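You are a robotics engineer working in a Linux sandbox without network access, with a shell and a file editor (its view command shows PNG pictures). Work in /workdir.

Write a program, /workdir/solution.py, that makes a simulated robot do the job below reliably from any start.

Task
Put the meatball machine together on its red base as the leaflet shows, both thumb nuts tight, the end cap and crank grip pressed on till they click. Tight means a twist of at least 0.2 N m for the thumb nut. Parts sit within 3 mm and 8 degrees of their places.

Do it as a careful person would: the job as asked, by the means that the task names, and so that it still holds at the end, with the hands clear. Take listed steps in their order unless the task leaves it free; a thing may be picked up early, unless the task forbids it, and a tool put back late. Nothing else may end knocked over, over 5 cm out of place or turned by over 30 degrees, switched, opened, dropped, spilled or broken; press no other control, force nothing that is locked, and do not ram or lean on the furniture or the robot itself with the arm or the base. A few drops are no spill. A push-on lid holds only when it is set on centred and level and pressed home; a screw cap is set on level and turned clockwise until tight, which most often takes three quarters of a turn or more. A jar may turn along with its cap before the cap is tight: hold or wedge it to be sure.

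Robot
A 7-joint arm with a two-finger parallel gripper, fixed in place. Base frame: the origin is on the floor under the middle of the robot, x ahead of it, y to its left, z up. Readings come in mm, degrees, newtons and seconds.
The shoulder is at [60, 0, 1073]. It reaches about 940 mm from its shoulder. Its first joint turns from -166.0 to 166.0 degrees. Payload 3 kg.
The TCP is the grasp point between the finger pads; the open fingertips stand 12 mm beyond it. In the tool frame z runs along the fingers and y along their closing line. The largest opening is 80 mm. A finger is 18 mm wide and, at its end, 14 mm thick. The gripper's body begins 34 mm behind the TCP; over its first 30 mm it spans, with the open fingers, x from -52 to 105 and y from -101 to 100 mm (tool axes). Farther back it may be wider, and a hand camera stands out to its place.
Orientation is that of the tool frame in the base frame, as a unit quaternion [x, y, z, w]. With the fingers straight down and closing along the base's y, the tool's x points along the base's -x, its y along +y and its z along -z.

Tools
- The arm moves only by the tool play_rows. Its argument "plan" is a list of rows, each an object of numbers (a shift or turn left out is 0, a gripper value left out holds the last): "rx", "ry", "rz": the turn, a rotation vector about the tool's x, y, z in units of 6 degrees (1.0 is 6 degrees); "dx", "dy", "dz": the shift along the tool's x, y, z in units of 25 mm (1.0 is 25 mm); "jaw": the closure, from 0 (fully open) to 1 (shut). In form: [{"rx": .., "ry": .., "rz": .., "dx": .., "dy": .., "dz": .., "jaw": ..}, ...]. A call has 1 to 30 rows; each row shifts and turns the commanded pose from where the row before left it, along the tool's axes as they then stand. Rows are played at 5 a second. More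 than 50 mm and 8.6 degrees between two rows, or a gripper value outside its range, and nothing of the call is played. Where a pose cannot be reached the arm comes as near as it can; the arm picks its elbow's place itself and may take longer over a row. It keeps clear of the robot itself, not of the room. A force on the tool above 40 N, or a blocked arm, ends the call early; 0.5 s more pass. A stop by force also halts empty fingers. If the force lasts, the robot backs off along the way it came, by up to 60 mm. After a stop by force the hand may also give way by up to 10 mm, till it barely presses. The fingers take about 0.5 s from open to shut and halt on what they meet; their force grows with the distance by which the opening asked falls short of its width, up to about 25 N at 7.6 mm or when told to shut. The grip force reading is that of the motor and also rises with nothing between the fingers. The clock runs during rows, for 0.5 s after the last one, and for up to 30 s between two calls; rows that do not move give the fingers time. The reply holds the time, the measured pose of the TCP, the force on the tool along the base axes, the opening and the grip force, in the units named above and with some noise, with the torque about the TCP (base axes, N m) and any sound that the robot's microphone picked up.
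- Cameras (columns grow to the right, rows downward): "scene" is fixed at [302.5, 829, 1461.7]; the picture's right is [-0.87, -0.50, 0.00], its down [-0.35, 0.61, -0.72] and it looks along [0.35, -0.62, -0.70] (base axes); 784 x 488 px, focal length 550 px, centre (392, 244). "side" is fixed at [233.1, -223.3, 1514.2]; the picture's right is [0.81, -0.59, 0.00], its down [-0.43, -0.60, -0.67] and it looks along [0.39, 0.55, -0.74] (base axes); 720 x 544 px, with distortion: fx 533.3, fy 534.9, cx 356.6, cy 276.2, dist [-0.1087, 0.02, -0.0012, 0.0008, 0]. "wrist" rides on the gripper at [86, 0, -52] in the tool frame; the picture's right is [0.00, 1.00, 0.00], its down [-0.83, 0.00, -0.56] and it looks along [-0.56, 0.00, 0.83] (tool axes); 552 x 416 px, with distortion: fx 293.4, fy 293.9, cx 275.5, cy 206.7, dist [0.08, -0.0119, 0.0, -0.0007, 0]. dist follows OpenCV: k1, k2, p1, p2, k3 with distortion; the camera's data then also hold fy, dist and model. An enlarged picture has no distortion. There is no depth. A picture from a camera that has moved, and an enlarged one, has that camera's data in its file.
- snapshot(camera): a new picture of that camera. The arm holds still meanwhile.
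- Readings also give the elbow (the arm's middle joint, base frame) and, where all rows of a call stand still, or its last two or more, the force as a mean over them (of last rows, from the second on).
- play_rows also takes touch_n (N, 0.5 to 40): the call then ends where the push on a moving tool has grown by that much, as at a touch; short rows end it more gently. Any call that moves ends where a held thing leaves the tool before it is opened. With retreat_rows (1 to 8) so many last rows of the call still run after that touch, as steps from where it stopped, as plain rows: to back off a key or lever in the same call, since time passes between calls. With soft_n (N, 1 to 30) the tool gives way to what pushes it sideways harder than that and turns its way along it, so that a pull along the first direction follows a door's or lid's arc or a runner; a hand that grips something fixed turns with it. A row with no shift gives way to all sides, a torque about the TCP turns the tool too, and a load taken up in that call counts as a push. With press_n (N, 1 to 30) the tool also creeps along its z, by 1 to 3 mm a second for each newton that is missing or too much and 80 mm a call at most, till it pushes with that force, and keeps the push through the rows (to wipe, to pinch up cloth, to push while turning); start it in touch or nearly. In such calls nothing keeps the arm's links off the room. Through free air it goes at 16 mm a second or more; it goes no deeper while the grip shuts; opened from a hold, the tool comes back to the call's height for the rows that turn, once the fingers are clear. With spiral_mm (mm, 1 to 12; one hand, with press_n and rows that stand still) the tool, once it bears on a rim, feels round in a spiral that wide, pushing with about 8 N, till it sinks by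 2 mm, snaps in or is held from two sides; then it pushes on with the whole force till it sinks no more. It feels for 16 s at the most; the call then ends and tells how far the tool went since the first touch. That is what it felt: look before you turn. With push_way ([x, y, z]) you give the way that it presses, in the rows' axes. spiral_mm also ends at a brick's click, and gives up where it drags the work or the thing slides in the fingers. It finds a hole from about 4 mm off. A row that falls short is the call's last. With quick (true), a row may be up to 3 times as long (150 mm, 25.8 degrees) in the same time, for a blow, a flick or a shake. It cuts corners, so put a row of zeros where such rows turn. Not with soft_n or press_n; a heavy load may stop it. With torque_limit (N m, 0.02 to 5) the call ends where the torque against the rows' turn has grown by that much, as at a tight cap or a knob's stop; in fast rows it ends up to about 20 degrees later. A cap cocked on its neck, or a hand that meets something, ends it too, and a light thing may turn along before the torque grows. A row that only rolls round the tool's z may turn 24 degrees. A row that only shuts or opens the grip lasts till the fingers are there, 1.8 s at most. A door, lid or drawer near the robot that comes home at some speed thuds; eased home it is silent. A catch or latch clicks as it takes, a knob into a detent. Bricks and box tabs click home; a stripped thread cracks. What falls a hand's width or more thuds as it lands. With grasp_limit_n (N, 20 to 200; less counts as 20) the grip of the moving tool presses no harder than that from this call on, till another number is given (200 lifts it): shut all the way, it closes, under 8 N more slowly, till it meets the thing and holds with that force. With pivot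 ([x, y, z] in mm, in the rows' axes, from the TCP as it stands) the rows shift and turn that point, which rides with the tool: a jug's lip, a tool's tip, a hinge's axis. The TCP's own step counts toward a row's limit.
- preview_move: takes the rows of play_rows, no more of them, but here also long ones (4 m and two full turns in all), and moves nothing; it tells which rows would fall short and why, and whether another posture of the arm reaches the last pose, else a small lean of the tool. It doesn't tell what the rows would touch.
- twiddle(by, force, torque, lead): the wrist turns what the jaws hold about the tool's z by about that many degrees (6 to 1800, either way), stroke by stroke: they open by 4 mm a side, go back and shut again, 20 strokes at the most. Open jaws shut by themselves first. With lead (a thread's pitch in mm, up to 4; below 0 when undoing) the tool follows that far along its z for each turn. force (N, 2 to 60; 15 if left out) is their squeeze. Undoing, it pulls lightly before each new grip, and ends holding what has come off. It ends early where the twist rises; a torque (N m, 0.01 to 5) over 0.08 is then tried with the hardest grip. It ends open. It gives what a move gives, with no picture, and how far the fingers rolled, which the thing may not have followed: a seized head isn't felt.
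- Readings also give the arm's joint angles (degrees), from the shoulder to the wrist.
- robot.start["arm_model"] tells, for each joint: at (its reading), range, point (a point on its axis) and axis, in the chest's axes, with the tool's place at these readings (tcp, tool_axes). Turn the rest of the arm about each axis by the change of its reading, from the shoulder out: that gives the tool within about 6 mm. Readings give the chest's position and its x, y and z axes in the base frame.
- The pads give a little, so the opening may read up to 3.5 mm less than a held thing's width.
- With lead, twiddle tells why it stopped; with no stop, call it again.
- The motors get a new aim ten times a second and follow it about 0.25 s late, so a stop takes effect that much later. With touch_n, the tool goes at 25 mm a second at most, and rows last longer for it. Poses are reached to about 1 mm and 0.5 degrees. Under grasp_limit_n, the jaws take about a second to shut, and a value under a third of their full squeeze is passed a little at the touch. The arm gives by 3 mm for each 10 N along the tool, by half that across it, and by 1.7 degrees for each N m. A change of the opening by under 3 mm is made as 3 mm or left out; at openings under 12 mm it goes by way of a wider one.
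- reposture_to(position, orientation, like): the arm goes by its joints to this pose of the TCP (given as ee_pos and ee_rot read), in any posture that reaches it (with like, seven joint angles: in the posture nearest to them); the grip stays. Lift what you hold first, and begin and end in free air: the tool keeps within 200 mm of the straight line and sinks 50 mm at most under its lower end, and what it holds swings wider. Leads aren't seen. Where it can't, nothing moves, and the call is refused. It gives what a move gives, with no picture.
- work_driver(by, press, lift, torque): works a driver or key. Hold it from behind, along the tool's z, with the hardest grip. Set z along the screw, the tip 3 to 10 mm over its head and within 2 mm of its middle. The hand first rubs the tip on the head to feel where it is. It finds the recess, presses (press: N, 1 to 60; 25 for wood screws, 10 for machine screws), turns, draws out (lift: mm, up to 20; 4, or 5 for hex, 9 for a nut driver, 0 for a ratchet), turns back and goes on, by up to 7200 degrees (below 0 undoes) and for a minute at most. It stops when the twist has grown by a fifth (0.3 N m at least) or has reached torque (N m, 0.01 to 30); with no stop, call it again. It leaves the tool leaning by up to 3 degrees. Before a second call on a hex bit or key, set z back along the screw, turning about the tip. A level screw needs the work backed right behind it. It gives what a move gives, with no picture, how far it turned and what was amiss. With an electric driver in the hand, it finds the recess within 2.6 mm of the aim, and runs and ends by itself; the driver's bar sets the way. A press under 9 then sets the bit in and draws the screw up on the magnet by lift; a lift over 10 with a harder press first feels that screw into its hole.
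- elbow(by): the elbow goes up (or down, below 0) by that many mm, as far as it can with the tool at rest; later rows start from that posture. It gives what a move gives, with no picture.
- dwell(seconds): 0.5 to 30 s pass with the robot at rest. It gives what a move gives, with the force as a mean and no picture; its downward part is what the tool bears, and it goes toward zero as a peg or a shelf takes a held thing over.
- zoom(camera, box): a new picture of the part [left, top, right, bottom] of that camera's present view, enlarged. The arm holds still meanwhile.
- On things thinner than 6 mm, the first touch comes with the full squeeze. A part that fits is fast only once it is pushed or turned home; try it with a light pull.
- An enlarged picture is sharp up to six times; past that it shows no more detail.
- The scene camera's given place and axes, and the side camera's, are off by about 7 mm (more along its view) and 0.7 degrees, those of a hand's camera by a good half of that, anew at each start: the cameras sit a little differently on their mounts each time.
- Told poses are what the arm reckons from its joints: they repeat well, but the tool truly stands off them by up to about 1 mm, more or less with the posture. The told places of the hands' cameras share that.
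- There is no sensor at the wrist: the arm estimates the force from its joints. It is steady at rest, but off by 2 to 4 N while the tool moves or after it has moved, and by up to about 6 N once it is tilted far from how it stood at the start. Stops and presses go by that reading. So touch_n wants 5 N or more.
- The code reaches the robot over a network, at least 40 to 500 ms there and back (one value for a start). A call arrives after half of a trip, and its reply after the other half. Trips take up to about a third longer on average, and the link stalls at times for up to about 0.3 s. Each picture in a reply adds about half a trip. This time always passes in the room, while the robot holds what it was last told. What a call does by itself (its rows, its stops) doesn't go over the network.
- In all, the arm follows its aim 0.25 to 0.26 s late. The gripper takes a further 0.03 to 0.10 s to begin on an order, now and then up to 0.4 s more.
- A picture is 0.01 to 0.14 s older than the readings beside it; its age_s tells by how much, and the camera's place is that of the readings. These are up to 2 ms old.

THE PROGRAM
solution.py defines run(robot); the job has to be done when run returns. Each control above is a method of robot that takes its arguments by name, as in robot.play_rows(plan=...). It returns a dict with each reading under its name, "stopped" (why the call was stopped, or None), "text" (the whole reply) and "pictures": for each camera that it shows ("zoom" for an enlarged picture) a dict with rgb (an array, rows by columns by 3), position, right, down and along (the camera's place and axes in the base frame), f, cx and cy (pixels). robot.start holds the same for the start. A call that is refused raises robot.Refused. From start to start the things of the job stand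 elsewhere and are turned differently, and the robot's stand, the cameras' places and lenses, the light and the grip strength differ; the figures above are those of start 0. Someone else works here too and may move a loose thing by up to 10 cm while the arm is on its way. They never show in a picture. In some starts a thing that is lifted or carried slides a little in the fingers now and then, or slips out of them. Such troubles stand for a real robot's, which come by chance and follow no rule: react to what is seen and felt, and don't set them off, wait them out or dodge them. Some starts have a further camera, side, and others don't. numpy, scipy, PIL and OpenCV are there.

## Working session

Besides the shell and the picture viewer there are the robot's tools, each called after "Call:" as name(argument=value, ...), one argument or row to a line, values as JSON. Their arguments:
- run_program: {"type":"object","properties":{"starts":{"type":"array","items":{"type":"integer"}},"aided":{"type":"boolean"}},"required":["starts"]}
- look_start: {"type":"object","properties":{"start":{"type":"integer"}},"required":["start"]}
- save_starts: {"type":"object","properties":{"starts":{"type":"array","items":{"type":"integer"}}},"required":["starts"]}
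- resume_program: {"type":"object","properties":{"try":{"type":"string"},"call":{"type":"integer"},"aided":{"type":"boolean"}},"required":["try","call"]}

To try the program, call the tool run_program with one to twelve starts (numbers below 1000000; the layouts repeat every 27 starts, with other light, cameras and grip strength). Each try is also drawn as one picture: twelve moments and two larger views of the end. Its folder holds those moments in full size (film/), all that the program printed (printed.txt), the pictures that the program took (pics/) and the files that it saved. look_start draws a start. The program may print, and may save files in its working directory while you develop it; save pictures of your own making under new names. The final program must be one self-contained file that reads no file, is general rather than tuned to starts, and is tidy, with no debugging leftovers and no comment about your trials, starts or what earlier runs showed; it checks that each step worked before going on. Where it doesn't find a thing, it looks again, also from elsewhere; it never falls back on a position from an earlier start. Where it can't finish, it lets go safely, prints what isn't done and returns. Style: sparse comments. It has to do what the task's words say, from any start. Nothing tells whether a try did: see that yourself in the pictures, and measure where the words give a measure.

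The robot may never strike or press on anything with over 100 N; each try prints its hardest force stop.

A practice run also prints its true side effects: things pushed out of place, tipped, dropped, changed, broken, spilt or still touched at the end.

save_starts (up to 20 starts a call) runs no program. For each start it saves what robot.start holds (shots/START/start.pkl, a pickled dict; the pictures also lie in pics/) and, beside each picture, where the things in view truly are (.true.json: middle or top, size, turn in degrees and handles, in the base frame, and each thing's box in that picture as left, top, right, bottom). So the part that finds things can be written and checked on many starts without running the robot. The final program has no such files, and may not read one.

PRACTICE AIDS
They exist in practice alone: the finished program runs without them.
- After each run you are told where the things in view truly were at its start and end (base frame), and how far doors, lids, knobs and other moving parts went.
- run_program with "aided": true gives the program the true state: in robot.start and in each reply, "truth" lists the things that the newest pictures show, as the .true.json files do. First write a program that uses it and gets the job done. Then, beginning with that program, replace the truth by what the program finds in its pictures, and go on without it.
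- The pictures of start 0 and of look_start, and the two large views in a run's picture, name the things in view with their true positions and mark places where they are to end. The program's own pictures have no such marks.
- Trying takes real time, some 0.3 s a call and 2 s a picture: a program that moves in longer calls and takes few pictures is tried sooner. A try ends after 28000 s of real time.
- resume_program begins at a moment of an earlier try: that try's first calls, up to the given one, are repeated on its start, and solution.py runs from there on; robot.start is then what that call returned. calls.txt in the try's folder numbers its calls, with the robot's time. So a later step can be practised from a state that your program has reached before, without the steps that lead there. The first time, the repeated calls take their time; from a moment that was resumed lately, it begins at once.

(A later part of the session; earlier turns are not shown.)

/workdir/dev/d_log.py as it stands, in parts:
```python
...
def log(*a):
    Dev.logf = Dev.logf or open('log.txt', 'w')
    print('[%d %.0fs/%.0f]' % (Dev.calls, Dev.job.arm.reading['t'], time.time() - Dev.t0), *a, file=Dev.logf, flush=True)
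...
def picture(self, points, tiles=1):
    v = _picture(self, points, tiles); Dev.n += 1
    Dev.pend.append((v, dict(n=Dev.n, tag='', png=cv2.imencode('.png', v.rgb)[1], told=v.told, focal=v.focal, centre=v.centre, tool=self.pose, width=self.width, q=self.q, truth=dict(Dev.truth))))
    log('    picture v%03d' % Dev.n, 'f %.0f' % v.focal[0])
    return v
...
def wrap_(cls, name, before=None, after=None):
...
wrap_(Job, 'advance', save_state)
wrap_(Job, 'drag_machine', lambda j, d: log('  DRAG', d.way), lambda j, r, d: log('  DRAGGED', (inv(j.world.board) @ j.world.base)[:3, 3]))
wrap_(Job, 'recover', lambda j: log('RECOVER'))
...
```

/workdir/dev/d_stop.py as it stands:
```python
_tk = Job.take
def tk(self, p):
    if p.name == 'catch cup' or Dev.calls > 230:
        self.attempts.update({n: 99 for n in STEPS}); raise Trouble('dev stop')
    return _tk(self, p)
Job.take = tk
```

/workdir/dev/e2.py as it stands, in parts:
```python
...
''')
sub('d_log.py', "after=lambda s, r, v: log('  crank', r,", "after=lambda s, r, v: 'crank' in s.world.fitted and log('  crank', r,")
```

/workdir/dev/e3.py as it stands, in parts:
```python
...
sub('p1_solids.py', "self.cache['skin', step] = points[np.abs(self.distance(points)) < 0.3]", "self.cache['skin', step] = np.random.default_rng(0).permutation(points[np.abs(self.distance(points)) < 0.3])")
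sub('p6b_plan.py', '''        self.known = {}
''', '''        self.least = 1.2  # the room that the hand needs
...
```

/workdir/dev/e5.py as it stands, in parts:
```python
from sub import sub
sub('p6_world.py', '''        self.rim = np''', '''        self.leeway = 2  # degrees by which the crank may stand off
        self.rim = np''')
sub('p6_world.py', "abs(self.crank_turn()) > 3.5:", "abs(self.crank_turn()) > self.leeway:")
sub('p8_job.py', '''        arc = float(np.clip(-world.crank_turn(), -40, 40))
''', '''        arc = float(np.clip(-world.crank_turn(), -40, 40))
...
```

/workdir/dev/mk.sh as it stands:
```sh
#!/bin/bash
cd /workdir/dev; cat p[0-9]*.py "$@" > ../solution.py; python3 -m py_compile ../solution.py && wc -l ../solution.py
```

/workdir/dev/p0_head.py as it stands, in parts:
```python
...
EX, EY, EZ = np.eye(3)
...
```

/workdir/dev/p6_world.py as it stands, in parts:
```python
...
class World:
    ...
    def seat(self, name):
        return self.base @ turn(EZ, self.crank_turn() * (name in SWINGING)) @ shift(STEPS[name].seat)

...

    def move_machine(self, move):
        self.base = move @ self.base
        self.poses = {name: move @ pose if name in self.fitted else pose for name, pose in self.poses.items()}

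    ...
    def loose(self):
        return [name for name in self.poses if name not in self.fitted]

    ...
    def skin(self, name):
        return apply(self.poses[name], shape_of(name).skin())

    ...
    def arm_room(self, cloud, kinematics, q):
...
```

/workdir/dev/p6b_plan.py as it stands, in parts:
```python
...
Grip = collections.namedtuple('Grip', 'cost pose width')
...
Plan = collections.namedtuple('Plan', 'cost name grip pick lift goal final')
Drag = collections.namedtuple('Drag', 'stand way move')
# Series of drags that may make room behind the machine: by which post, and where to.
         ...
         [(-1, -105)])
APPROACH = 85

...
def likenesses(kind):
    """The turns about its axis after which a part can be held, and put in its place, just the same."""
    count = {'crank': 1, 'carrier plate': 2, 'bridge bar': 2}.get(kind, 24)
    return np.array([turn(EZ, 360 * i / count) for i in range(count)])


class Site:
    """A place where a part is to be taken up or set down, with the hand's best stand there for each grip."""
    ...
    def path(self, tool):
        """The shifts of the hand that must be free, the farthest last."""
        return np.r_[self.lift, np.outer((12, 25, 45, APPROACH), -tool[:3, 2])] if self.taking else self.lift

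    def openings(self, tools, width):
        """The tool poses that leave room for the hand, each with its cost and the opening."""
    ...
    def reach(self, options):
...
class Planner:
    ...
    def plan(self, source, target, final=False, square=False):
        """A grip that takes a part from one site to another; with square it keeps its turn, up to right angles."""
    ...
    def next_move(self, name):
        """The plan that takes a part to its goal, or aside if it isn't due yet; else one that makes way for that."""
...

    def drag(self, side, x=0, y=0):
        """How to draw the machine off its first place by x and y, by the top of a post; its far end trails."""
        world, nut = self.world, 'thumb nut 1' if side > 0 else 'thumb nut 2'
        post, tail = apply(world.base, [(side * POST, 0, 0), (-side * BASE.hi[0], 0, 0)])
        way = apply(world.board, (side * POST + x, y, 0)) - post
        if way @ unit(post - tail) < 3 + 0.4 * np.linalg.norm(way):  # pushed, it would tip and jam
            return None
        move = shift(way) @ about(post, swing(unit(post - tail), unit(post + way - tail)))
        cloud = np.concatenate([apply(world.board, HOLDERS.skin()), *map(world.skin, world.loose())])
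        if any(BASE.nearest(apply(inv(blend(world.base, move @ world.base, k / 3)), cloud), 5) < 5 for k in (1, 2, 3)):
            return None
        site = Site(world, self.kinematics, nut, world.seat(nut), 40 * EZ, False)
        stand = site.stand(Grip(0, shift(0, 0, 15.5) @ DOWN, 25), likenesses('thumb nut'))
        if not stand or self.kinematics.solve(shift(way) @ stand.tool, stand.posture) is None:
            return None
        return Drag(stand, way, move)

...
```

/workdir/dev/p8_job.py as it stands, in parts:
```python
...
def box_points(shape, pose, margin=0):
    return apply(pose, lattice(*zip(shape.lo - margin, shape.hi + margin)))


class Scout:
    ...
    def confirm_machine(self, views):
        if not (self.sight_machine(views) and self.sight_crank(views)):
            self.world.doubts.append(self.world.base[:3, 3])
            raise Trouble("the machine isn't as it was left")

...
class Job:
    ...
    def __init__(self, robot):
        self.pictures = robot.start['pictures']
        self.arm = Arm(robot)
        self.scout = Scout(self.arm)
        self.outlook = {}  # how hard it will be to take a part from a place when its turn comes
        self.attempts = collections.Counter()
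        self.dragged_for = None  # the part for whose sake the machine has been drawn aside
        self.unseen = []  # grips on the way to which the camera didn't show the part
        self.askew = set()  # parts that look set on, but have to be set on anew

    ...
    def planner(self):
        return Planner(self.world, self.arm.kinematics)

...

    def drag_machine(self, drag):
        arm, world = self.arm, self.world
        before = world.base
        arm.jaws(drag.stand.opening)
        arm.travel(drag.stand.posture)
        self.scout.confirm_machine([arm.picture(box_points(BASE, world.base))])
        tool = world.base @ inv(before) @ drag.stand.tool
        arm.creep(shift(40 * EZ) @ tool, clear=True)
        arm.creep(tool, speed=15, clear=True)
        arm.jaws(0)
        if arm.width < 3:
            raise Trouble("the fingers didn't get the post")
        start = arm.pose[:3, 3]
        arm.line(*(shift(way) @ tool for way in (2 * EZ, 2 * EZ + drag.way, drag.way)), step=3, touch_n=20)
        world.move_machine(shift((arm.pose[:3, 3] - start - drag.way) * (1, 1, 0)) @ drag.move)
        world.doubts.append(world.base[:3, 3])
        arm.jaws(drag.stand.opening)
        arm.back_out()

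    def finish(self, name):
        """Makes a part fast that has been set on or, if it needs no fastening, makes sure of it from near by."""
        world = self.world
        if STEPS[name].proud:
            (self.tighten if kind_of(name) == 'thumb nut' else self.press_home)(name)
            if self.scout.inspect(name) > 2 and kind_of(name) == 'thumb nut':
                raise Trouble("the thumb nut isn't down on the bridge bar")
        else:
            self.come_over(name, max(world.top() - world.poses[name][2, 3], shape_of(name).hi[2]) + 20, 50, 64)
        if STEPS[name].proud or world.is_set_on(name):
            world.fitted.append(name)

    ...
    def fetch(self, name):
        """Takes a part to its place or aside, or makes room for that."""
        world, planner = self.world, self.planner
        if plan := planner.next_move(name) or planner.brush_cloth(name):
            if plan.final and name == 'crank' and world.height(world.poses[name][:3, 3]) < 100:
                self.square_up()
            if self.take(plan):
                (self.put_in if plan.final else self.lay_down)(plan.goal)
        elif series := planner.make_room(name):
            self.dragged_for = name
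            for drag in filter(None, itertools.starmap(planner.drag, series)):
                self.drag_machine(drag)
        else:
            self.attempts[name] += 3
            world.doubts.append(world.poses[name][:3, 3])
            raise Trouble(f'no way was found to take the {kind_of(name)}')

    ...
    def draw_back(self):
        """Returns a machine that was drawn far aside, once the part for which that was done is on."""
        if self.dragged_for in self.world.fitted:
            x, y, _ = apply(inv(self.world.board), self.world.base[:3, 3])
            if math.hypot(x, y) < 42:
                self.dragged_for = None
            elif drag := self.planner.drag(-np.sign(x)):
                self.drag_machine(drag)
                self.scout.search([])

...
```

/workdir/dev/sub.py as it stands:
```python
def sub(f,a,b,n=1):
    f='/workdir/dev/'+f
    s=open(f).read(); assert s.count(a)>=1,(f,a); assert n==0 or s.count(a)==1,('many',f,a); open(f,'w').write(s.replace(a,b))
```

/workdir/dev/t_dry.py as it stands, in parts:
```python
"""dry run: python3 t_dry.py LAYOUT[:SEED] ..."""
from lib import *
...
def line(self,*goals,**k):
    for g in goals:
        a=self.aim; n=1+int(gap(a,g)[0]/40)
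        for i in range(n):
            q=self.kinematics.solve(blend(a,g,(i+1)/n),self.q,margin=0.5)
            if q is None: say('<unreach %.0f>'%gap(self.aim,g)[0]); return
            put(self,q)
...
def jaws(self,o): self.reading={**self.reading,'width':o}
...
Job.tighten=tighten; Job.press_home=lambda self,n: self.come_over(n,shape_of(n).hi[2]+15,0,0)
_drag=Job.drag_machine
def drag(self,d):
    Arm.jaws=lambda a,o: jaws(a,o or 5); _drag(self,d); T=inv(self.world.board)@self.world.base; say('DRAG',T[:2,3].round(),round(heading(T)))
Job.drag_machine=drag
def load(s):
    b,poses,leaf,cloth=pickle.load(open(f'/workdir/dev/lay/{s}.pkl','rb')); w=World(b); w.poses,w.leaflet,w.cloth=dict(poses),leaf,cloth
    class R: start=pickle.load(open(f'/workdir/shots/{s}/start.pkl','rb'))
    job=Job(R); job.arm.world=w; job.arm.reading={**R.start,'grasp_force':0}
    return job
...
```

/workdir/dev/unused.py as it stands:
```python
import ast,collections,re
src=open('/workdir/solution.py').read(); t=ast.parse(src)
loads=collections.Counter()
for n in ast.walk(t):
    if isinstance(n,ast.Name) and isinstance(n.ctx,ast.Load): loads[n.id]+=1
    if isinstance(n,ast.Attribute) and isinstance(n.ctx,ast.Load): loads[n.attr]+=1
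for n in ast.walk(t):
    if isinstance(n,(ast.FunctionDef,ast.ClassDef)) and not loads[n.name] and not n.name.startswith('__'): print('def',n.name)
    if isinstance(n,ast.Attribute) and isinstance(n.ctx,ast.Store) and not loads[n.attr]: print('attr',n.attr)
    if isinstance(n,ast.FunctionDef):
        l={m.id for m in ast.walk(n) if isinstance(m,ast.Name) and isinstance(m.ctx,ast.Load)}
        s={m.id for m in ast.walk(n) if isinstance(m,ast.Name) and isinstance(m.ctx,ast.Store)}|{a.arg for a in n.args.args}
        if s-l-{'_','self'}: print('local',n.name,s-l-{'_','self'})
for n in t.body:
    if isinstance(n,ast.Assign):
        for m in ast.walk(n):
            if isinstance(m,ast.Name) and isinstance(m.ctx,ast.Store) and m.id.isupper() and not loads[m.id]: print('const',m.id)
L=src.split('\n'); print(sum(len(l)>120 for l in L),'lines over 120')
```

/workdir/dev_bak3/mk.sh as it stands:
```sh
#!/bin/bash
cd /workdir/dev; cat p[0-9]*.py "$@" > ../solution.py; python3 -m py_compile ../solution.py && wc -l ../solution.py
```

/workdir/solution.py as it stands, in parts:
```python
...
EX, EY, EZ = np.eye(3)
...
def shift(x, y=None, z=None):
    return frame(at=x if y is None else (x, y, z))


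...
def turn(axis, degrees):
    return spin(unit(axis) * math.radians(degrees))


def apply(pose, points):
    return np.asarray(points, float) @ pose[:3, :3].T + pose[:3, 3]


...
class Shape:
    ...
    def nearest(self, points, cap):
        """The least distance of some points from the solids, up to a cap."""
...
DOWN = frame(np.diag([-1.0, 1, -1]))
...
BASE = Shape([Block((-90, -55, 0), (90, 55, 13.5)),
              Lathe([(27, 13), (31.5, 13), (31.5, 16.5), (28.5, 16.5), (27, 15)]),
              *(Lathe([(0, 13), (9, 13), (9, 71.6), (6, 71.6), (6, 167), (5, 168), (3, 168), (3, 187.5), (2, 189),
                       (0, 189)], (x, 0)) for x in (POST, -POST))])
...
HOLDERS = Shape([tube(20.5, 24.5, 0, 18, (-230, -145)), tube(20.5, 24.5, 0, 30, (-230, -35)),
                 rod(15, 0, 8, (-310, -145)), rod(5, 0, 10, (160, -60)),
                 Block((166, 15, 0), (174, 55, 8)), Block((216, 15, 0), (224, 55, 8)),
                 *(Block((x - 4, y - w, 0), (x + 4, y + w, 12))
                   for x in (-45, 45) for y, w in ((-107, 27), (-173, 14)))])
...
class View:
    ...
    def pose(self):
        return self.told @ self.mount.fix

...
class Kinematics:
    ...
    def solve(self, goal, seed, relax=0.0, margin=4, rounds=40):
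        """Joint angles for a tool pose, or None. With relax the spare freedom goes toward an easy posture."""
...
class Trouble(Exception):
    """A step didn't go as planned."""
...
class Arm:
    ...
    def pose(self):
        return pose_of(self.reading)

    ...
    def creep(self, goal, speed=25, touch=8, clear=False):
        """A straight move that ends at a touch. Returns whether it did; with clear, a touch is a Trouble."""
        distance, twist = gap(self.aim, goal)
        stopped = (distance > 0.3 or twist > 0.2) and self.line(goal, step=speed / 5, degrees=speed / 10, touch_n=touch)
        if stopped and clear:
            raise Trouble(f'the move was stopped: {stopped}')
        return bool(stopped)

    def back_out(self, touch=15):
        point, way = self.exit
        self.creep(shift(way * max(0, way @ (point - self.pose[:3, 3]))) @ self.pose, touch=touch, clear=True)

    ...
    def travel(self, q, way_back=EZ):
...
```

```bash
cd /workdir/dev; export OMP_NUM_THREADS=1 OPENBLAS_NUM_THREADS=1; cp -r /workdir/dev /workdir/dev_bak4 2>/dev/null; python3 - <<'EOF'
from sub import sub
s=open('p6b_plan.py').read()
a=s.index("Drag = collections"); b=s.index("APPROACH = 85")
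s=s[:a]+"""Shove = collections.namedtuple('Shove', 'stand path by_post')
MACHINE_PLACES = ((44, 0), (-44, 0), (-24, -19), (24, -19), (60, 0), (-105, 0))  # these may make room behind it
"""+s[b:]
a=s.index("    def drag(self, side")
s=s[:a]+'''    def shove(self, stand, path, by_post):
        """A move of the machine by the last shift of a path, if that is worth while and nothing is in the way."""
        world, way = self.world, path[-1]
        cloud = np.concatenate([apply(world.board, HOLDERS.skin()), *map(world.skin, world.loose())])
        room = min(BASE.nearest(apply(inv(world.base), cloud - k * way), 5) for k in (1 / 3, 2 / 3, 1))
        if not stand or room < 4 or np.linalg.norm(way) < 6:
            return None
        reached = self.kinematics.solve(shift(way) @ stand.tool, stand.posture) is not None
        return Shove(stand, path, by_post) if reached else None

    def drag(self, x):
        """How to draw the machine lengthwise to x, by the top of the leading post."""
        world, length = self.world, x - self.world.drift()[0]
        nut, way = 'thumb nut 1' if length > 0 else 'thumb nut 2', length * world.base[:3, 0]
        site = Site(world, self.kinematics, nut, world.seat(nut), 40 * EZ, False)
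        stand = site.stand(Grip(0, shift(0, 0, 15.5) @ DOWN, 25), likenesses('thumb nut'))
        return self.shove(stand, (2 * EZ, 2 * EZ + way, way), True)

    def push(self, y, name):
        """How to push the machine away from a part to y, with the open fingertips at the base's far edge."""
        world, back = self.world, self.world.base[:3, 1]
        way = min(0, y - world.drift()[1]) * back
        tools = world.base @ shift(0, BASE.hi[1] + 14, 16) @ np.array([turn(EZ, 90), turn(EZ, -90)]) @ DOWN
        site = Site(world, self.kinematics, name, world.poses[name], 40 * EZ, False)
        return self.shove(site.reach(site.openings(tools, 40)), (way - 5 * back, way), False)

    def shoves(self, name, x, y):
        """The moves that take the machine to a place for a part's sake, each planned when the last has been made."""
        return filter(None, (plan() for plan in (lambda: self.push(y, name), lambda: self.drag(x))))

    def make_room(self, name):
        """A place for the machine, at which a part that lies behind it can be got at."""
        for place in MACHINE_PLACES:
            after = Planner(copy.copy(self.world), self.kinematics)
            for shove in after.shoves(name, *place):
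                after.world.move_machine(shift(shove.path[-1]))
            if after.world.base is not self.world.base and after.next_move(name):
                return place
        return None


'''
open('p6b_plan.py','w').write(s)
s=open('p8_job.py').read()
a=s.index("    def drag_machine"); b=s.index("    def finish")
s=s[:a]+'''    def shove_machine(self, shove):
        arm, world = self.arm, self.world
        before = world.base
        arm.jaws(shove.stand.opening)
        arm.travel(shove.stand.posture)
        self.scout.confirm_machine([arm.picture(box_points(BASE, world.base))])
        tool = world.base @ inv(before) @ shove.stand.tool
        arm.creep(shift(40 * EZ) @ tool, clear=True)
        arm.creep(tool, speed=15, clear=True)
        if shove.by_post:
            arm.jaws(0)
            if arm.width < 3:
                raise Trouble("the fingers didn't get the post")
        start = arm.pose[:3, 3]
        arm.line(*(shift(way) @ tool for way in shove.path), step=3, touch_n=20)
        world.move_machine(shift((arm.pose[:3, 3] - start) * (1, 1, 0)))
        world.doubts.append(world.base[:3, 3])
        arm.jaws(shove.stand.opening)
        arm.back_out()

'''+s[b:]
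open('p8_job.py','w').write(s)
sub('p8_job.py',"""        elif series := planner.make_room(name):
            self.dragged_for = name
            for drag in filter(None, itertools.starmap(planner.drag, series)):
                self.drag_machine(drag)
""","""        elif place := planner.make_room(name):
            self.moved_for = name
            for shove in planner.shoves(name, *place):
                self.shove_machine(shove)
""")
sub('p8_job.py',"""        if self.dragged_for in self.world.fitted:
            x, y, _ = apply(inv(self.world.board), self.world.base[:3, 3])
            if math.hypot(x, y) < 42:
                self.dragged_for = None
            elif drag := self.planner.drag(-np.sign(x)):
                self.drag_machine(drag)
""","""        if self.moved_for in self.world.fitted:
            if np.linalg.norm(self.world.drift()) < 42:
                self.moved_for = None
            elif shove := self.planner.drag(0):
                self.shove_machine(shove)
""")
sub('p8_job.py',"self.dragged_for = None  # the part for whose sake the machine has been drawn aside","self.moved_for = None  # the part for whose sake the machine has been moved")
sub('p6_world.py',"    def move_machine(self, move):","""    def drift(self):
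        return apply(inv(self.board), self.base[:3, 3])

    def move_machine(self, move):""")
sub('d_log.py',"wrap_(Job, 'drag_machine', lambda j, d: log('  DRAG', d.way)","wrap_(Job, 'shove_machine', lambda j, d: log('  DRAG', d.path[-1], d.by_post)")
sub('t_dry.py',"_drag=Job.drag_machine","_drag=Job.shove_machine")
sub('t_dry.py',"Job.drag_machine=drag","Job.shove_machine=drag")
EOF
./mk.sh; python3 unused.py; awk 'length>120' ../solution.py; (timeout 400 python3 t_dry.py 1 > /tmp/d1.txt 2>&1 &) ; timeout 400 python3 t_dry.py 23; cat /tmp/d1.txt; grep -h -A16 "  DRAG " /workdir/runs/033_start28/log.txt | grep "DRAG\|sight" | cut -c1-200
```

```text
2439 ../solution.py
0 lines over 120
1 ok 78s DRAG [44. -0.] 0 ASIDE-hopper 1.8 ASIDE-pindle 14.6w51 tchcup 0.8 rplate 2.2 nozzle 3.6 eplate 4.2 barrel 0.6 ASIDE-pindle 4.3 pindle 7.2 DRAG [ 0. -0.] 0 hopper 4.5 dgebar 2.4 ngbush 1.2 nut1 1.4 nut2 1.4 crank 2.5 endcap 1.5 nkgrip 5.1
[191 352s/553]   DRAG [ 31.7 -30.6   0.2]
[195 378s/575]   sight True 0.69/2448 moved [-0.   0.3 -0.3] total [-0.1 -0.3 -0.5] 0.0
[201 392s/632]   DRAGGED [40.9 -1.5 -0.5]
```

```bash
cd /workdir/dev; export OMP_NUM_THREADS=1 OPENBLAS_NUM_THREADS=1; cat > t_b23.py <<'EOF'
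from t_dry import *
job=load(23); w=job.world; K=job.arm.kinematics
w.poses['feed spindle']=Planner(w,K).next_move('feed spindle').goal
name='bearing bush'
site = Site(w, K, name, w.poses[name], 40 * EZ, False)
for x in (0,-10,10):
  for tilt in (0,15,30):
    for width in (40,20,0):
        tools = w.base @ shift(x, BASE.hi[1] + 14, 16) @turn(EX,tilt) @ np.array([turn(EZ, 90), turn(EZ, -90)]) @ DOWN
        ops=list(site.openings(tools,width)); st=site.reach(ops)
        print(x,tilt,width,[(round(o[0],1),o[2]) for o in ops], st and round(st.cost,1))
for place in [(-24,-19),(-28,-18),(-36,-18)]:
    a=copy.copy(w); a.move_machine(shift(w.base[:3,:3]@np.array([*place,0]))); pl=Planner(a,K).next_move(name); print(place,pl and (pl.name,pl.cost))
EOF
timeout 200 python3 t_b23.py
```

```text
0 0 40 [(np.float64(0.5), 54), (np.float64(0.5), 54)] None
0 0 20 [(np.float64(0.5), 34), (np.float64(0.5), 34)] None
0 0 0 [(np.float64(0.5), 14), (np.float64(0.5), 14)] None
0 15 40 [] None
0 15 20 [] None
0 15 0 [] None
0 30 40 [] None
0 30 20 [] None
0 30 0 [] None
-10 0 40 [(np.float64(0.5), 54), (np.float64(0.5), 54)] None
-10 0 20 [(np.float64(0.5), 34), (np.float64(0.5), 34)] None
-10 0 0 [(np.float64(0.5), 14), (np.float64(0.5), 14)] None
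-10 15 40 [] None
-10 15 20 [] None
-10 15 0 [] None
-10 30 40 [] None
-10 30 20 [] None
-10 30 0 [] None
10 0 40 [(np.float64(0.5), 54), (np.float64(0.5), 54)] None
10 0 20 [(np.float64(0.5), 34), (np.float64(0.5), 34)] None
10 0 0 [(np.float64(0.5), 14), (np.float64(0.5), 14)] None
10 15 40 [] None
10 15 20 [] None
10 15 0 [] None
10 30 40 [] None
10 30 20 [] None
10 30 0 [] None
(-24, -19) ('bearing bush', np.float64(5.428939032347366))
(-28, -18) ('bearing bush', np.float64(5.603538884503542))
(-36, -18) ('bearing bush', np.float64(5.7733107096832095))
```

```bash
cd /workdir/dev; export OMP_NUM_THREADS=1 OPENBLAS_NUM_THREADS=1; cat > t_b23.py <<'EOF'
from t_dry import *
job=load(23); w=job.world; K=job.arm.kinematics
w.poses['feed spindle']=Planner(w,K).next_move('feed spindle').goal
name='bearing bush'
site = Site(w, K, name, w.poses[name], 40 * EZ, False)
for x in (0,-15):
  for tilt in (-10,-15,-20,-25,-30):
    for width in (40,):
        tools = w.base @ shift(x, BASE.hi[1] + 5, 8) @turn(EX,tilt) @shift(0,9,12)@ np.array([turn(EZ, 90), turn(EZ, -90)]) @ DOWN
        ops=list(site.openings(tools,width)); st=site.reach(ops)
        print(x,tilt,width,[(round(o[0],1),o[2]) for o in ops], st and (round(st.cost,1),st.posture.round(), round(w.arm_room(site.cloud,K,K.solve(st.tool,st.posture)))))
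EOF
timeout 200 python3 t_b23.py
```

```text
0 -10 40 [(np.float64(0.5), 54), (np.float64(0.5), 54)] None
0 -15 40 [(np.float64(0.5), 54), (np.float64(0.5), 54)] (np.float64(2.7), array([  41.,   72.,   39.,   51.,  -33.,   82., -154.]), 12)
0 -20 40 [] None
0 -25 40 [] None
0 -30 40 [] None
-15 -10 40 [(np.float64(0.5), 54), (np.float64(0.5), 54)] None
-15 -15 40 [(np.float64(0.5), 54), (np.float64(0.5), 54)] (np.float64(3.1), array([ 75.,  70., -29.,  48.,  31.,  82.,   6.]), 7)
-15 -20 40 [] None
-15 -25 40 [] None
-15 -30 40 [] None
```

```bash
cd /workdir/dev; export OMP_NUM_THREADS=1 OPENBLAS_NUM_THREADS=1; python3 - <<'EOF'
from sub import sub
sub('p6b_plan.py',"""        tools = world.base @ shift(0, BASE.hi[1] + 14, 16) @ np.array([turn(EZ, 90), turn(EZ, -90)]) @ DOWN
""","""        tools = np.array([world.base @ shift(0, BASE.hi[1] + 5, 7.5) @ turn(EX, -lean) @ shift(0, 9, 12)
                          @ turn(EZ, yaw) @ DOWN for lean in (0, 8, 13, 16) for yaw in (90, -90)])
""")
EOF
./mk.sh d_log.py d_stop.py; timeout 300 python3 t_dry.py 23
```

```text
2579 ../solution.py
23 ok 123s ASIDE-pindle 8.4w39.2 DRAG [  0. -19.] 0 DRAG [-24. -19.] 0 ASIDE-ngbush 5.4 tchcup 0.7 rplate 2.2 nozzle 2.3 eplate 4.5 barrel 0.6 pindle 6.6 hopper 4.5 dgebar 2.6 ngbush 6.3 ASIDE-nut1 2.0 nut1 1.6 nut2 1.6 crank 3.1 endcap 1.5 nkgrip 5.3
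```

Call:
resume_program(
  try="036_start23",
  call=92,
  aided=true,
)

```text
start 23: the program ran to its end; ended at 276 s after 84 calls; force stops 0; side effects: none; picture: runs/038_start23/film.png
truly, at the start (base frame, mm): catch cup middle [181.0, 594.0, 767.0], turned 133.0 degrees; carrier plate middle [289.0, 515.0, 766.0], turned -45.0 degrees; nozzle middle [105.0, 805.0, 766.0], turned 123.0 degrees; die plate middle [31.0, 735.0, 764.0], turned -79.0 degrees; barrel middle [214.0, 699.0, 776.0], turned 70.0 degrees; feed spindle middle [352.0, 642.0, 781.0], turned 95.0 degrees; hopper middle [289.0, 783.0, 765.0], turned 161.0 degrees; bridge bar middle [242.0, 468.0, 766.0], turned -45.0 degrees; bearing bush middle [488.0, 685.0, 752.0], turned -39.0 degrees; crank middle [552.0, 528.0, 767.0], turned -122.0 degrees; thumb nut middle [352.0, 406.0, 757.0], turned 67.0 degrees; thumb nut middle [496.0, 577.0, 757.0], turned -122.0 degrees; end cap middle [453.0, 264.0, 758.0], turned -54.0 degrees; crank grip middle [488.0, 331.0, 761.0], turned 100.0 degrees; machine base middle [364.0, 590.0, 844.0], turned -45.0 degrees; blue work board middle [339.0, 566.0, 760.0], turned -45.0 degrees
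truly, at the end (base frame, mm): catch cup middle [181.0, 594.0, 767.0], turned 133.0 degrees; carrier plate middle [283.0, 513.0, 766.0], turned -51.0 degrees; nozzle middle [104.0, 805.0, 766.0], turned 123.0 degrees; die plate middle [31.0, 735.0, 764.0], turned -79.0 degrees; barrel middle [214.0, 699.0, 776.0], turned 70.0 degrees; feed spindle middle [591.0, 378.0, 765.0], turned 96.0 degrees; hopper middle [288.0, 783.0, 765.0], turned 161.0 degrees; bridge bar middle [241.0, 468.0, 766.0], turned -45.0 degrees; bearing bush middle [488.0, 685.0, 752.0], turned -39.0 degrees; crank middle [552.0, 528.0, 767.0], turned -122.0 degrees; thumb nut middle [352.0, 406.0, 757.0], turned 67.0 degrees; thumb nut middle [496.0, 577.0, 757.0], turned -122.0 degrees; end cap middle [452.0, 264.0, 758.0], turned -54.0 degrees; crank grip middle [487.0, 331.0, 761.0], turned 100.0 degrees; machine leaflet middle [620.0, 755.0, 873.0], turned -53.0 degrees; machine base middle [347.0, 602.0, 844.0], turned -43.0 degrees
catch cup: no way was found to take the bearing bush
catch cup: dev stop
Stopped: the catch cup couldn't be fitted.
Not fitted: catch cup, carrier plate, nozzle, die plate, barrel, feed spindle, hopper, bridge bar, bearing bush, thumb nut 1, thumb nut 2, crank, end cap, crank grip.
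fitted 0 robot 276 s, real 271 s
```

```bash
cd /workdir/runs/038_start23; cut -c1-215 log.txt | head -48
```

```text
[92 130s/0] RESUMED /workdir/runs/037_start23/state0092.pkl
[92 130s/0] ADVANCE catch cup grip force 0.1
[92 130s/60]   DRAG [-13.5 -13.4   0. ] False
[93 162s/84]     play_rows 1 {} (313.8 30.1 82.1 | -3.7 -18.6 yaw 79) F [0.2 2.2 1. ] Tz 0.09 w 54.8  
[94 163s/85]     reposture_to 0 {} (313.7 29.6 211.2 | -3.7 -18.6 yaw 79) F [-1.   2.7 -1.4] Tz 0.28 w 54.8  {'dq': np.float64(1.7), 'q': array([  34.,   41.,    1.,   72.,   -0.,   86., -178.])}
[95 165s/87]     reposture_to 0 {} (0.6 71.3 277.3 | -0.2 -13.0 yaw 90) F [ 0.6  2.6 -0.7] Tz 0.16 w 54.8  {'dq': np.float64(0.5), 'q': array([  42.,   61.,   50.,   39.,  -37.,  103., -153.])}
[96 167s/88]     reposture_to 0 {} (-0.3 71.6 57.4 | 0.0 -13.0 yaw 90) F [-0.9  2.3  0.9] Tz 0.09 w 54.8  {'dq': np.float64(1.9), 'q': array([  38.,   72.,   45.,   55.,  -39.,   79., -151.])}
[97 167s/89]     picture v001 f 305
[97 167s/89]   sight True 0.51/1167 moved [ 0.  -4.   0.8] total [ 0.  -4.   0.8] -0.2
[98 168s/90]     play_rows 1 {'touch_n': 8} (0.3 71.4 57.4 | 0.1 -12.9 yaw 90) F [-0.9  2.3  0.5] Tz 0.16 w 54.8  
[99 171s/93]     play_rows 14 {'touch_n': 8} (-0.2 70.7 17.3 | 0.1 -12.9 yaw 90) F [-1.4  0.9  1.5] Tz -0.01 w 54.8  
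[100 173s/97]     play_rows 11 {'touch_n': 20} (0.8 63.0 18.4 | -0.0 -12.7 yaw 90) F [-0.6  0.6  0.3] Tz -0.01 w 54.8 stopped in row 7: TOUCH 
[101 174s/98]     play_rows 1 {} (-1.2 70.9 17.6 | -0.0 -12.7 yaw 90) F [-1.4  3.3 -0.7] Tz -0.04 w 54.8  
[102 176s/100]     play_rows 8 {'touch_n': 15} (-1.8 71.4 55.1 | -0.0 -12.7 yaw 90) F [-0.6  0.4 -1.2] Tz 0.13 w 54.8  
[102 176s/100]   DRAGGED [  1.  -11.6   0.8]
[102 176s/100]   DRAG [-17.6  17.8  -0. ] True
[103 177s/101]     play_rows 1 {} (-1.8 71.6 55.2 | -0.0 -12.7 yaw 90) F [-0.8  0.3 -1.1] Tz 0.13 w 38.8  
[104 178s/102]     reposture_to 0 {} (-2.9 70.5 275.3 | 0.1 -12.9 yaw 90) F [-1.   2.6  0.1] Tz 0.01 w 38.8  {'dq': np.float64(1.8), 'q': array([  38.,   56.,   48.,   50.,  -32.,   98., -152.])}
[105 183s/106]     reposture_to 0 {} (-66.3 -0.3 291.7 | -0.0 0.0 yaw -75) F [-0.7  1.3  0.2] Tz 0.01 w 38.8  {'dq': np.float64(1.1), 'q': array([67., 24.,  1., 89., -0., 66.,  9.])}
[106 184s/107]     reposture_to 0 {} (-66.2 0.4 231.4 | -0.0 0.0 yaw -75) F [-0.1  1.2  0.1] Tz 0.01 w 38.8  {'dq': np.float64(1.5), 'q': array([67., 27.,  2., 94., -1., 59.,  9.])}
[107 184s/107]     picture v002 f 376
[107 184s/107]   sight True 0.56/2121 moved [-1.   2.5 -1. ] total [ 0.1 -9.1 -0.2] -0.1
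[108 185s/108]     play_rows 1 {'touch_n': 8} (-66.2 0.2 231.3 | 0.1 -0.1 yaw -75) F [-0.9 -0.5  0.1] Tz 0.14 w 38.8  
[109 188s/111]     play_rows 14 {'touch_n': 8} (-66.4 0.2 190.7 | 0.1 -0.1 yaw -75) F [-0.5  1.1 -1.2] Tz 0.02 w 38.8  
[110 189s/113]     play_rows 1 {} (-66.0 0.2 190.4 | 0.1 -0.1 yaw -75) F [-1.2  0.5 -1.4] Tz 0.04 w 5.2  
[111 192s/122]     play_rows 11 {'touch_n': 20} (-86.3 2.1 190.6 | 0.1 0.0 yaw -75) F [ 7.6  1.1 -0.5] Tz 0.03 w 5.5  
[112 193s/125]     play_rows 1 {} (-65.9 0.2 190.7 | 0.1 0.0 yaw -75) F [ 0.3  4.  -0.5] Tz -0.04 w 39.5  
[113 196s/127]     play_rows 9 {'touch_n': 15} (-65.4 0.1 232.3 | 0.1 0.0 yaw -75) F [-0.7  0.5 -1.1] Tz 0.09 w 39.5  
[113 196s/127]   DRAGGED [-20.3  -7.2  -0.2]
[113 196s/127] ADVANCE catch cup grip force 0.0
[113 196s/127] LOOK NEAR [ 0. -0.  0.] missing []
[114 198s/130]     reposture_to 0 {} (-85.6 -4.0 324.0 | 0.5 -8.3 yaw -149) F [-0.7  1.3  0.3] Tz 0.02 w 39.5  {'dq': np.float64(0.3), 'q': array([70., 34.,  1., 69.,  3., 86., 84.])}
[118 198s/131]     picture v003 f 814
[119 201s/134]     reposture_to 0 {} (24.1 -108.6 327.0 | -11.0 2.5 yaw -112) F [-0.2  3.4  0. ] Tz 0.02 w 39.5  {'dq': np.float64(0.5), 'q': array([ 63.,  -2.,   0., 122.,  12.,  55.,  35.])}
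[123 201s/136]     picture v004 f 828
[124 204s/138]     reposture_to 0 {} (156.8 13.9 295.2 | -35.4 -16.8 yaw -110) F [0.7 2.9 1.8] Tz 0.28 w 39.5  {'dq': np.float64(0.4), 'q': array([38., 31.,  4., 81., 32., 91., 18.])}
[128 204s/140]     picture v005 f 730
[129 206s/142]     reposture_to 0 {} (49.4 45.9 294.0 | -23.4 -15.1 yaw -157) F [1.6 2.2 0.8] Tz 0.09 w 39.5  {'dq': np.float64(1.2), 'q': array([50., 37.,  3., 70., 24., 87., 69.])}
[133 206s/144]     picture v006 f 710
[133 206s/144]   sight True 0.41/7869 0.61/8028 moved [ 0.4  3.3 -0.3] total [-19.9  -3.9  -0.5] 2.3
[133 206s/148]   looked [] missing []
[133 206s/148] LOOK NEAR [20.6 -8.6  1.3] missing []
[134 213s/153]     reposture_to 0 {} (-64.3 -9.0 324.5 | 0.0 -8.3 yaw -151) F [-0.3  1.2 -0.8] Tz 0.05 w 39.5  {'dq': np.float64(0.7), 'q': array([68., 30.,  1., 74.,  2., 84., 83.])}
[138 213s/155]     picture v007 f 814
[139 215s/157]     reposture_to 0 {} (40.2 -118.4 327.1 | -11.0 3.1 yaw -115) F [-1.2  2.7  1. ] Tz -0.08 w 39.5  {'dq': np.float64(3.8), 'q': array([ 58.,  -4.,   4., 124.,  12.,  55.,  32.])}
[143 215s/159]     picture v008 f 825
[144 218s/160]     reposture_to 0 {} (195.8 -31.3 283.9 | -47.6 -1.0 yaw -156) F [ 2.5  2.7 -1.5] Tz 0.57 w 39.5  {'dq': np.float64(0.7), 'q': array([ 31.,  19.,   4., 104.,  46.,  77.,  42.])}
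[148 218s/162]     picture v009 f 825
```

View /workdir/runs/038_start23/film.png

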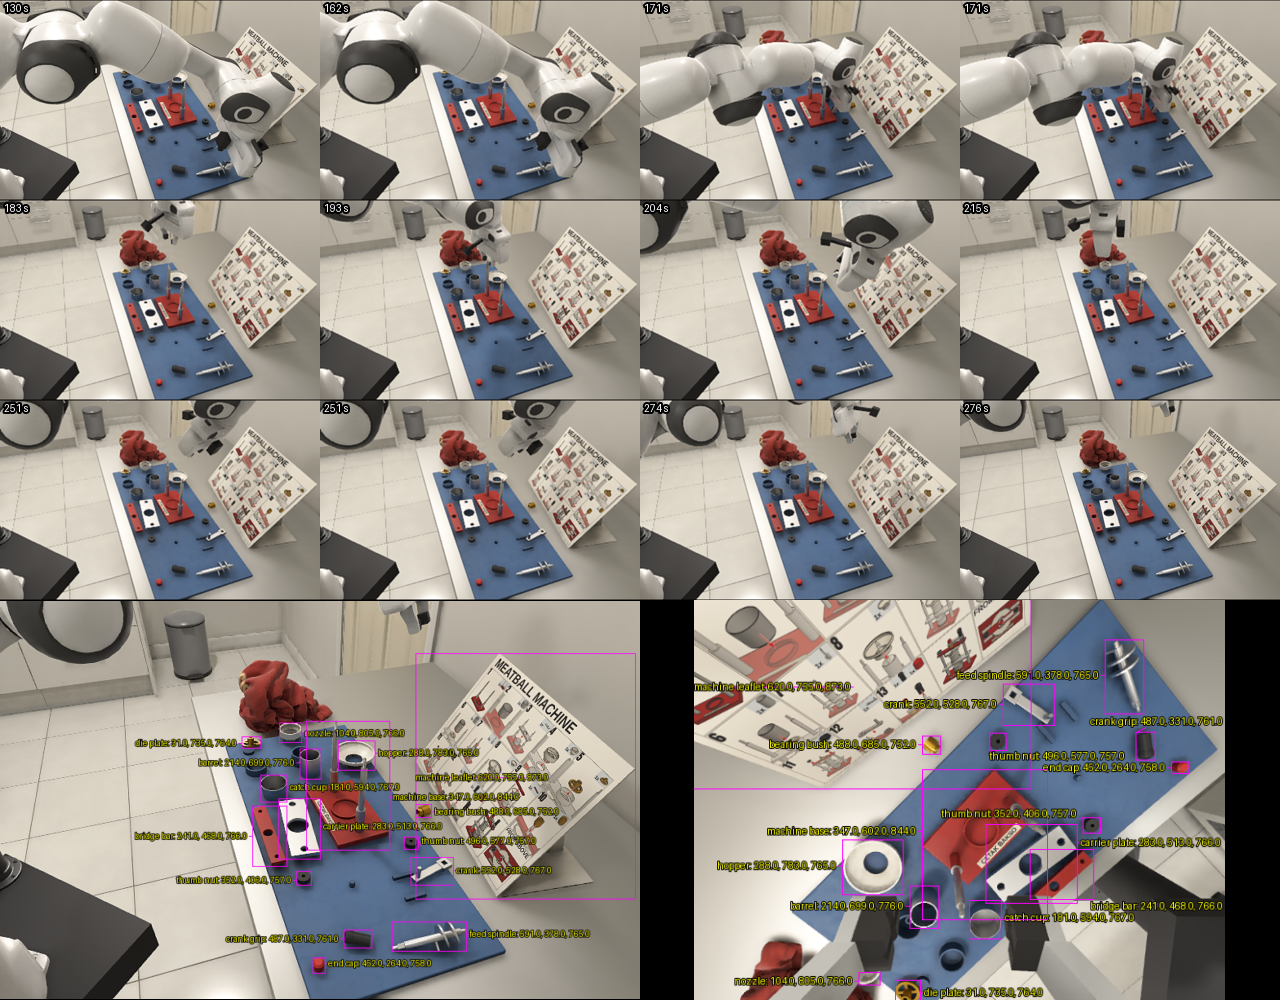

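```bash
cd /workdir/runs/038_start23; cut -c1-200 log.txt | tail -n +49 | grep -v picture | head -24; ls film; python3 - <<'EOF'
import pickle,glob
for f in sorted(glob.glob('v0*.pkl')):
    m=pickle.load(open(f,'rb')); t=m['truth']
    print(f,[(k,t[k][0]['centre'],t[k][0]['yaw'],t[k][0].get('tilt')) for k in ('carrier plate','machine base') if k in t])
EOF
```

```text
[149 220s/164]     reposture_to 0 {} (70.9 35.0 294.8 | -23.9 -14.0 yaw -159) F [1.7 1.5 0.2] Tz 0.1 w 39.5  {'dq': np.float64(2.1), 'q': array([47., 35.,  6., 73., 22., 86., 68.])}
[153 220s/166]   sight True 0.61/7965 moved [-0.2 -0.2  0.1] total [-20.1  -4.1  -0.4] 2.4
[153 220s/167]   looked [] missing []
[153 220s/219]   TROUBLE in advance no way was found to take the bearing bush
[153 220s/219] RECOVER
[154 251s/238]     dwell 0 {'seconds': 0.5} (72.4 35.5 294.8 | -23.9 -13.9 yaw -159) F [-0.9  2.4  1. ] Tz 0.04 w 39.5  
[154 251s/238] ADVANCE catch cup grip force 0.0
[154 251s/238] LOOK NEAR [ 48.1 144.6   1. ] missing []
[155 256s/242]     reposture_to 0 {} (-112.9 77.2 285.7 | 37.2 24.1 yaw 62) F [-3.1 -0.2 -1.1] Tz -0.15 w 39.5  {'dq': np.float64(3.5), 'q': array([ 84.,  48.,  -6.,  60., -44.,  77., -99.])}
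[160 259s/245]     reposture_to 0 {} (-12.6 -8.6 303.5 | 27.3 24.5 yaw -11) F [-1.4  1.9 -1. ] Tz -0.3 w 39.5  {'dq': np.float64(1.2), 'q': array([ 76.,  17.,  -3., 104., -44.,  56., -35.])}
[165 261s/248]     reposture_to 0 {} (124.3 111.7 324.3 | 3.4 3.8 yaw -7) F [-1.   0.9  1. ] Tz 0.06 w 39.5  {'dq': np.float64(1.5), 'q': array([ 53.,  38.,   1.,  63.,  -4.,  75., -76.])}
[170 264s/251]     reposture_to 0 {} (8.2 131.3 299.3 | 18.8 13.1 yaw 45) F [-1.   1.4  0.2] Tz 0.03 w 39.5  {'dq': np.float64(0.5), 'q': array([  68.,   47.,   -5.,   55.,  -20.,   72., -110.])}
[174 264s/253]   sight True 0.58/6663 moved [-1.3 -0.6  0.3] total [-21.3  -4.7  -0. ] 2.4
[174 264s/253]   looked [] missing []
[174 264s/262]   TROUBLE in advance dev stop
[174 264s/262] RECOVER
[175 274s/269]     dwell 0 {'seconds': 0.5} (9.6 131.9 299.0 | 18.8 13.1 yaw 44) F [-1.   1.6  0. ] Tz 0.06 w 39.5  
[176 276s/271]     reposture_to 0 {} (16.9 102.7 398.3 | 18.8 13.1 yaw 44) F [-2.4  0.7 -1.4] Tz 0.06 w 39.5  {'dq': np.float64(0.9), 'q': array([  69.,   38.,   -4.,   55.,  -20.,   81., -113.])}
00_130s.png
01_162s.png
02_171s.png
03_171s.png
04_183s.png
05_193s.png
06_204s.png
07_215s.png
08_251s.png
09_251s.png
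10_274s.png
11_276s.png
v001.pkl [('carrier plate', [289.0, 515.0, 766.0], -45.0, 0), ('machine base', [364.0, 590.0, 844.0], -45.0, 0)]
v002.pkl [('carrier plate', [288.0, 515.0, 766.0], -45.0, 0), ('machine base', [358.0, 584.0, 844.0], -45.0, 0)]
v003.pkl [('carrier plate', [283.0, 513.0, 766.0], -51.0, 0), ('machine base', [347.0, 602.0, 844.0], -43.0, 0)]
v004.pkl [('carrier plate', [283.0, 513.0, 766.0], -51.0, 0), ('machine base', [347.0, 602.0, 844.0], -43.0, 0)]
v005.pkl [('carrier plate', [283.0, 513.0, 766.0], -51.0, 0), ('machine base', [347.0, 602.0, 844.0], -43.0, 0)]
v006.pkl [('carrier plate', [283.0, 513.0, 766.0], -51.0, 0), ('machine base', [347.0, 602.0, 844.0], -43.0, 0)]
v007.pkl [('carrier plate', [283.0, 513.0, 766.0], -51.0, 0), ('machine base', [347.0, 602.0, 844.0], -43.0, 0)]
v008.pkl [('carrier plate', [283.0, 513.0, 766.0], -51.0, 0), ('machine base', [347.0, 602.0, 844.0], -43.0, 0)]
v009.pkl [('carrier plate', [283.0, 513.0, 766.0], -51.0, 0), ('machine base', [347.0, 602.0, 844.0], -43.0, 0)]
v010.pkl [('carrier plate', [283.0, 513.0, 766.0], -51.0, 0), ('machine base', [347.0, 602.0, 844.0], -43.0, 0)]
v011.pkl [('carrier plate', [283.0, 513.0, 766.0], -51.0, 0), ('machine base', [347.0, 602.0, 844.0], -43.0, 0)]
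v012.pkl [('carrier plate', [283.0, 513.0, 766.0], -51.0, 0), ('machine base', [347.0, 602.0, 844.0], -43.0, 0)]
v013.pkl [('carrier plate', [283.0, 513.0, 766.0], -51.0, 0), ('machine base', [347.0, 602.0, 844.0], -43.0, 0)]
v014.pkl [('carrier plate', [283.0, 513.0, 766.0], -51.0, 0), ('machine base', [347.0, 602.0, 844.0], -43.0, 0)]
```

```bash
cd /workdir/runs/038_start23; python3 - <<'EOF'
import cv2,numpy as np
ims=[cv2.imread(f'v{n:03d}.jpg') for n in (1,2,4,5)]
ims=[cv2.resize(i,(700,int(700*i.shape[0]/i.shape[1]))) for i in ims]
h=max(i.shape[0] for i in ims); ims=[np.pad(i,((0,h-i.shape[0]),(0,0),(0,0))) for i in ims]
cv2.imwrite('/tmp/m.jpg',np.vstack([np.hstack(ims[:2]),np.hstack(ims[2:])]))
EOF
```

```text
(no output)
```

View /tmp/m.jpg

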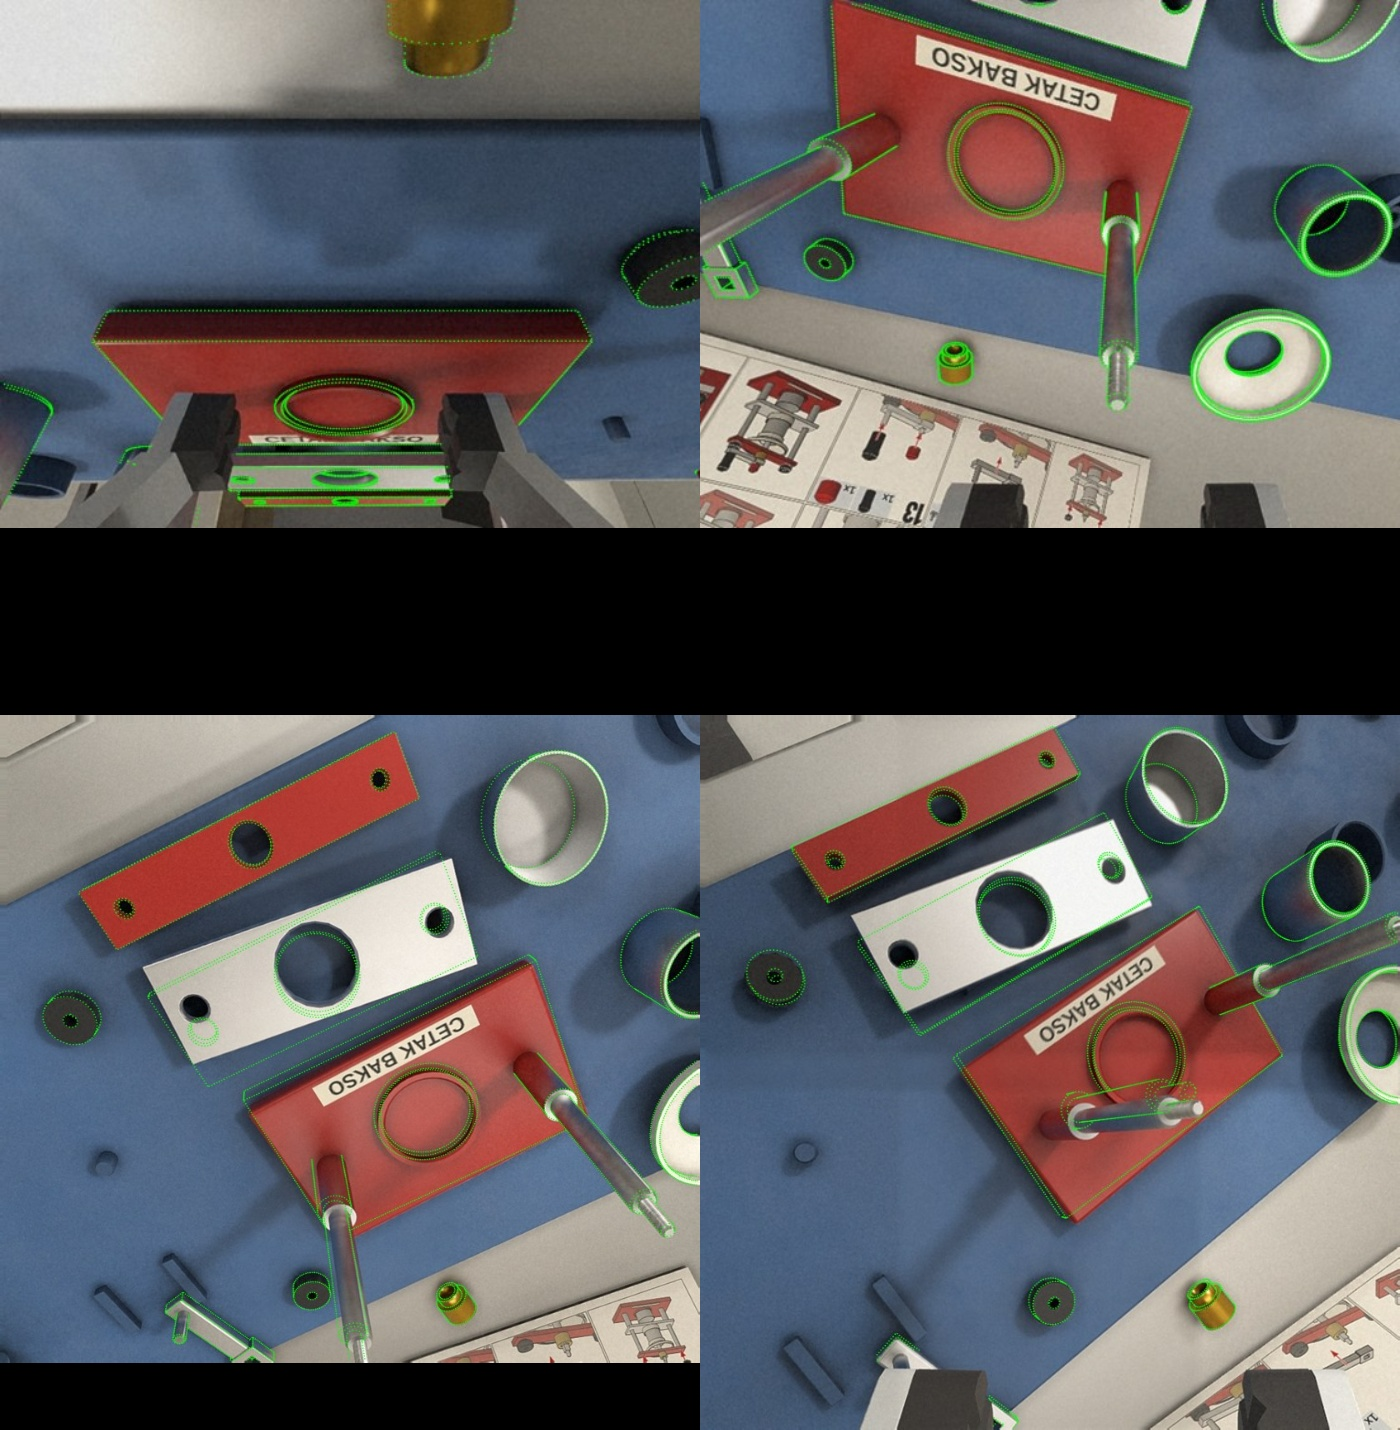

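```bash
cd /workdir/dev; python3 - <<'EOF'
from sub import sub
sub('p8_job.py',"for way in shove.path), step=3, touch_n=20)","for way in shove.path), step=3, touch_n=20 if shove.by_post else 36)")
EOF
./mk.sh d_log.py d_stop.py
```

```text
2579 ../solution.py
```

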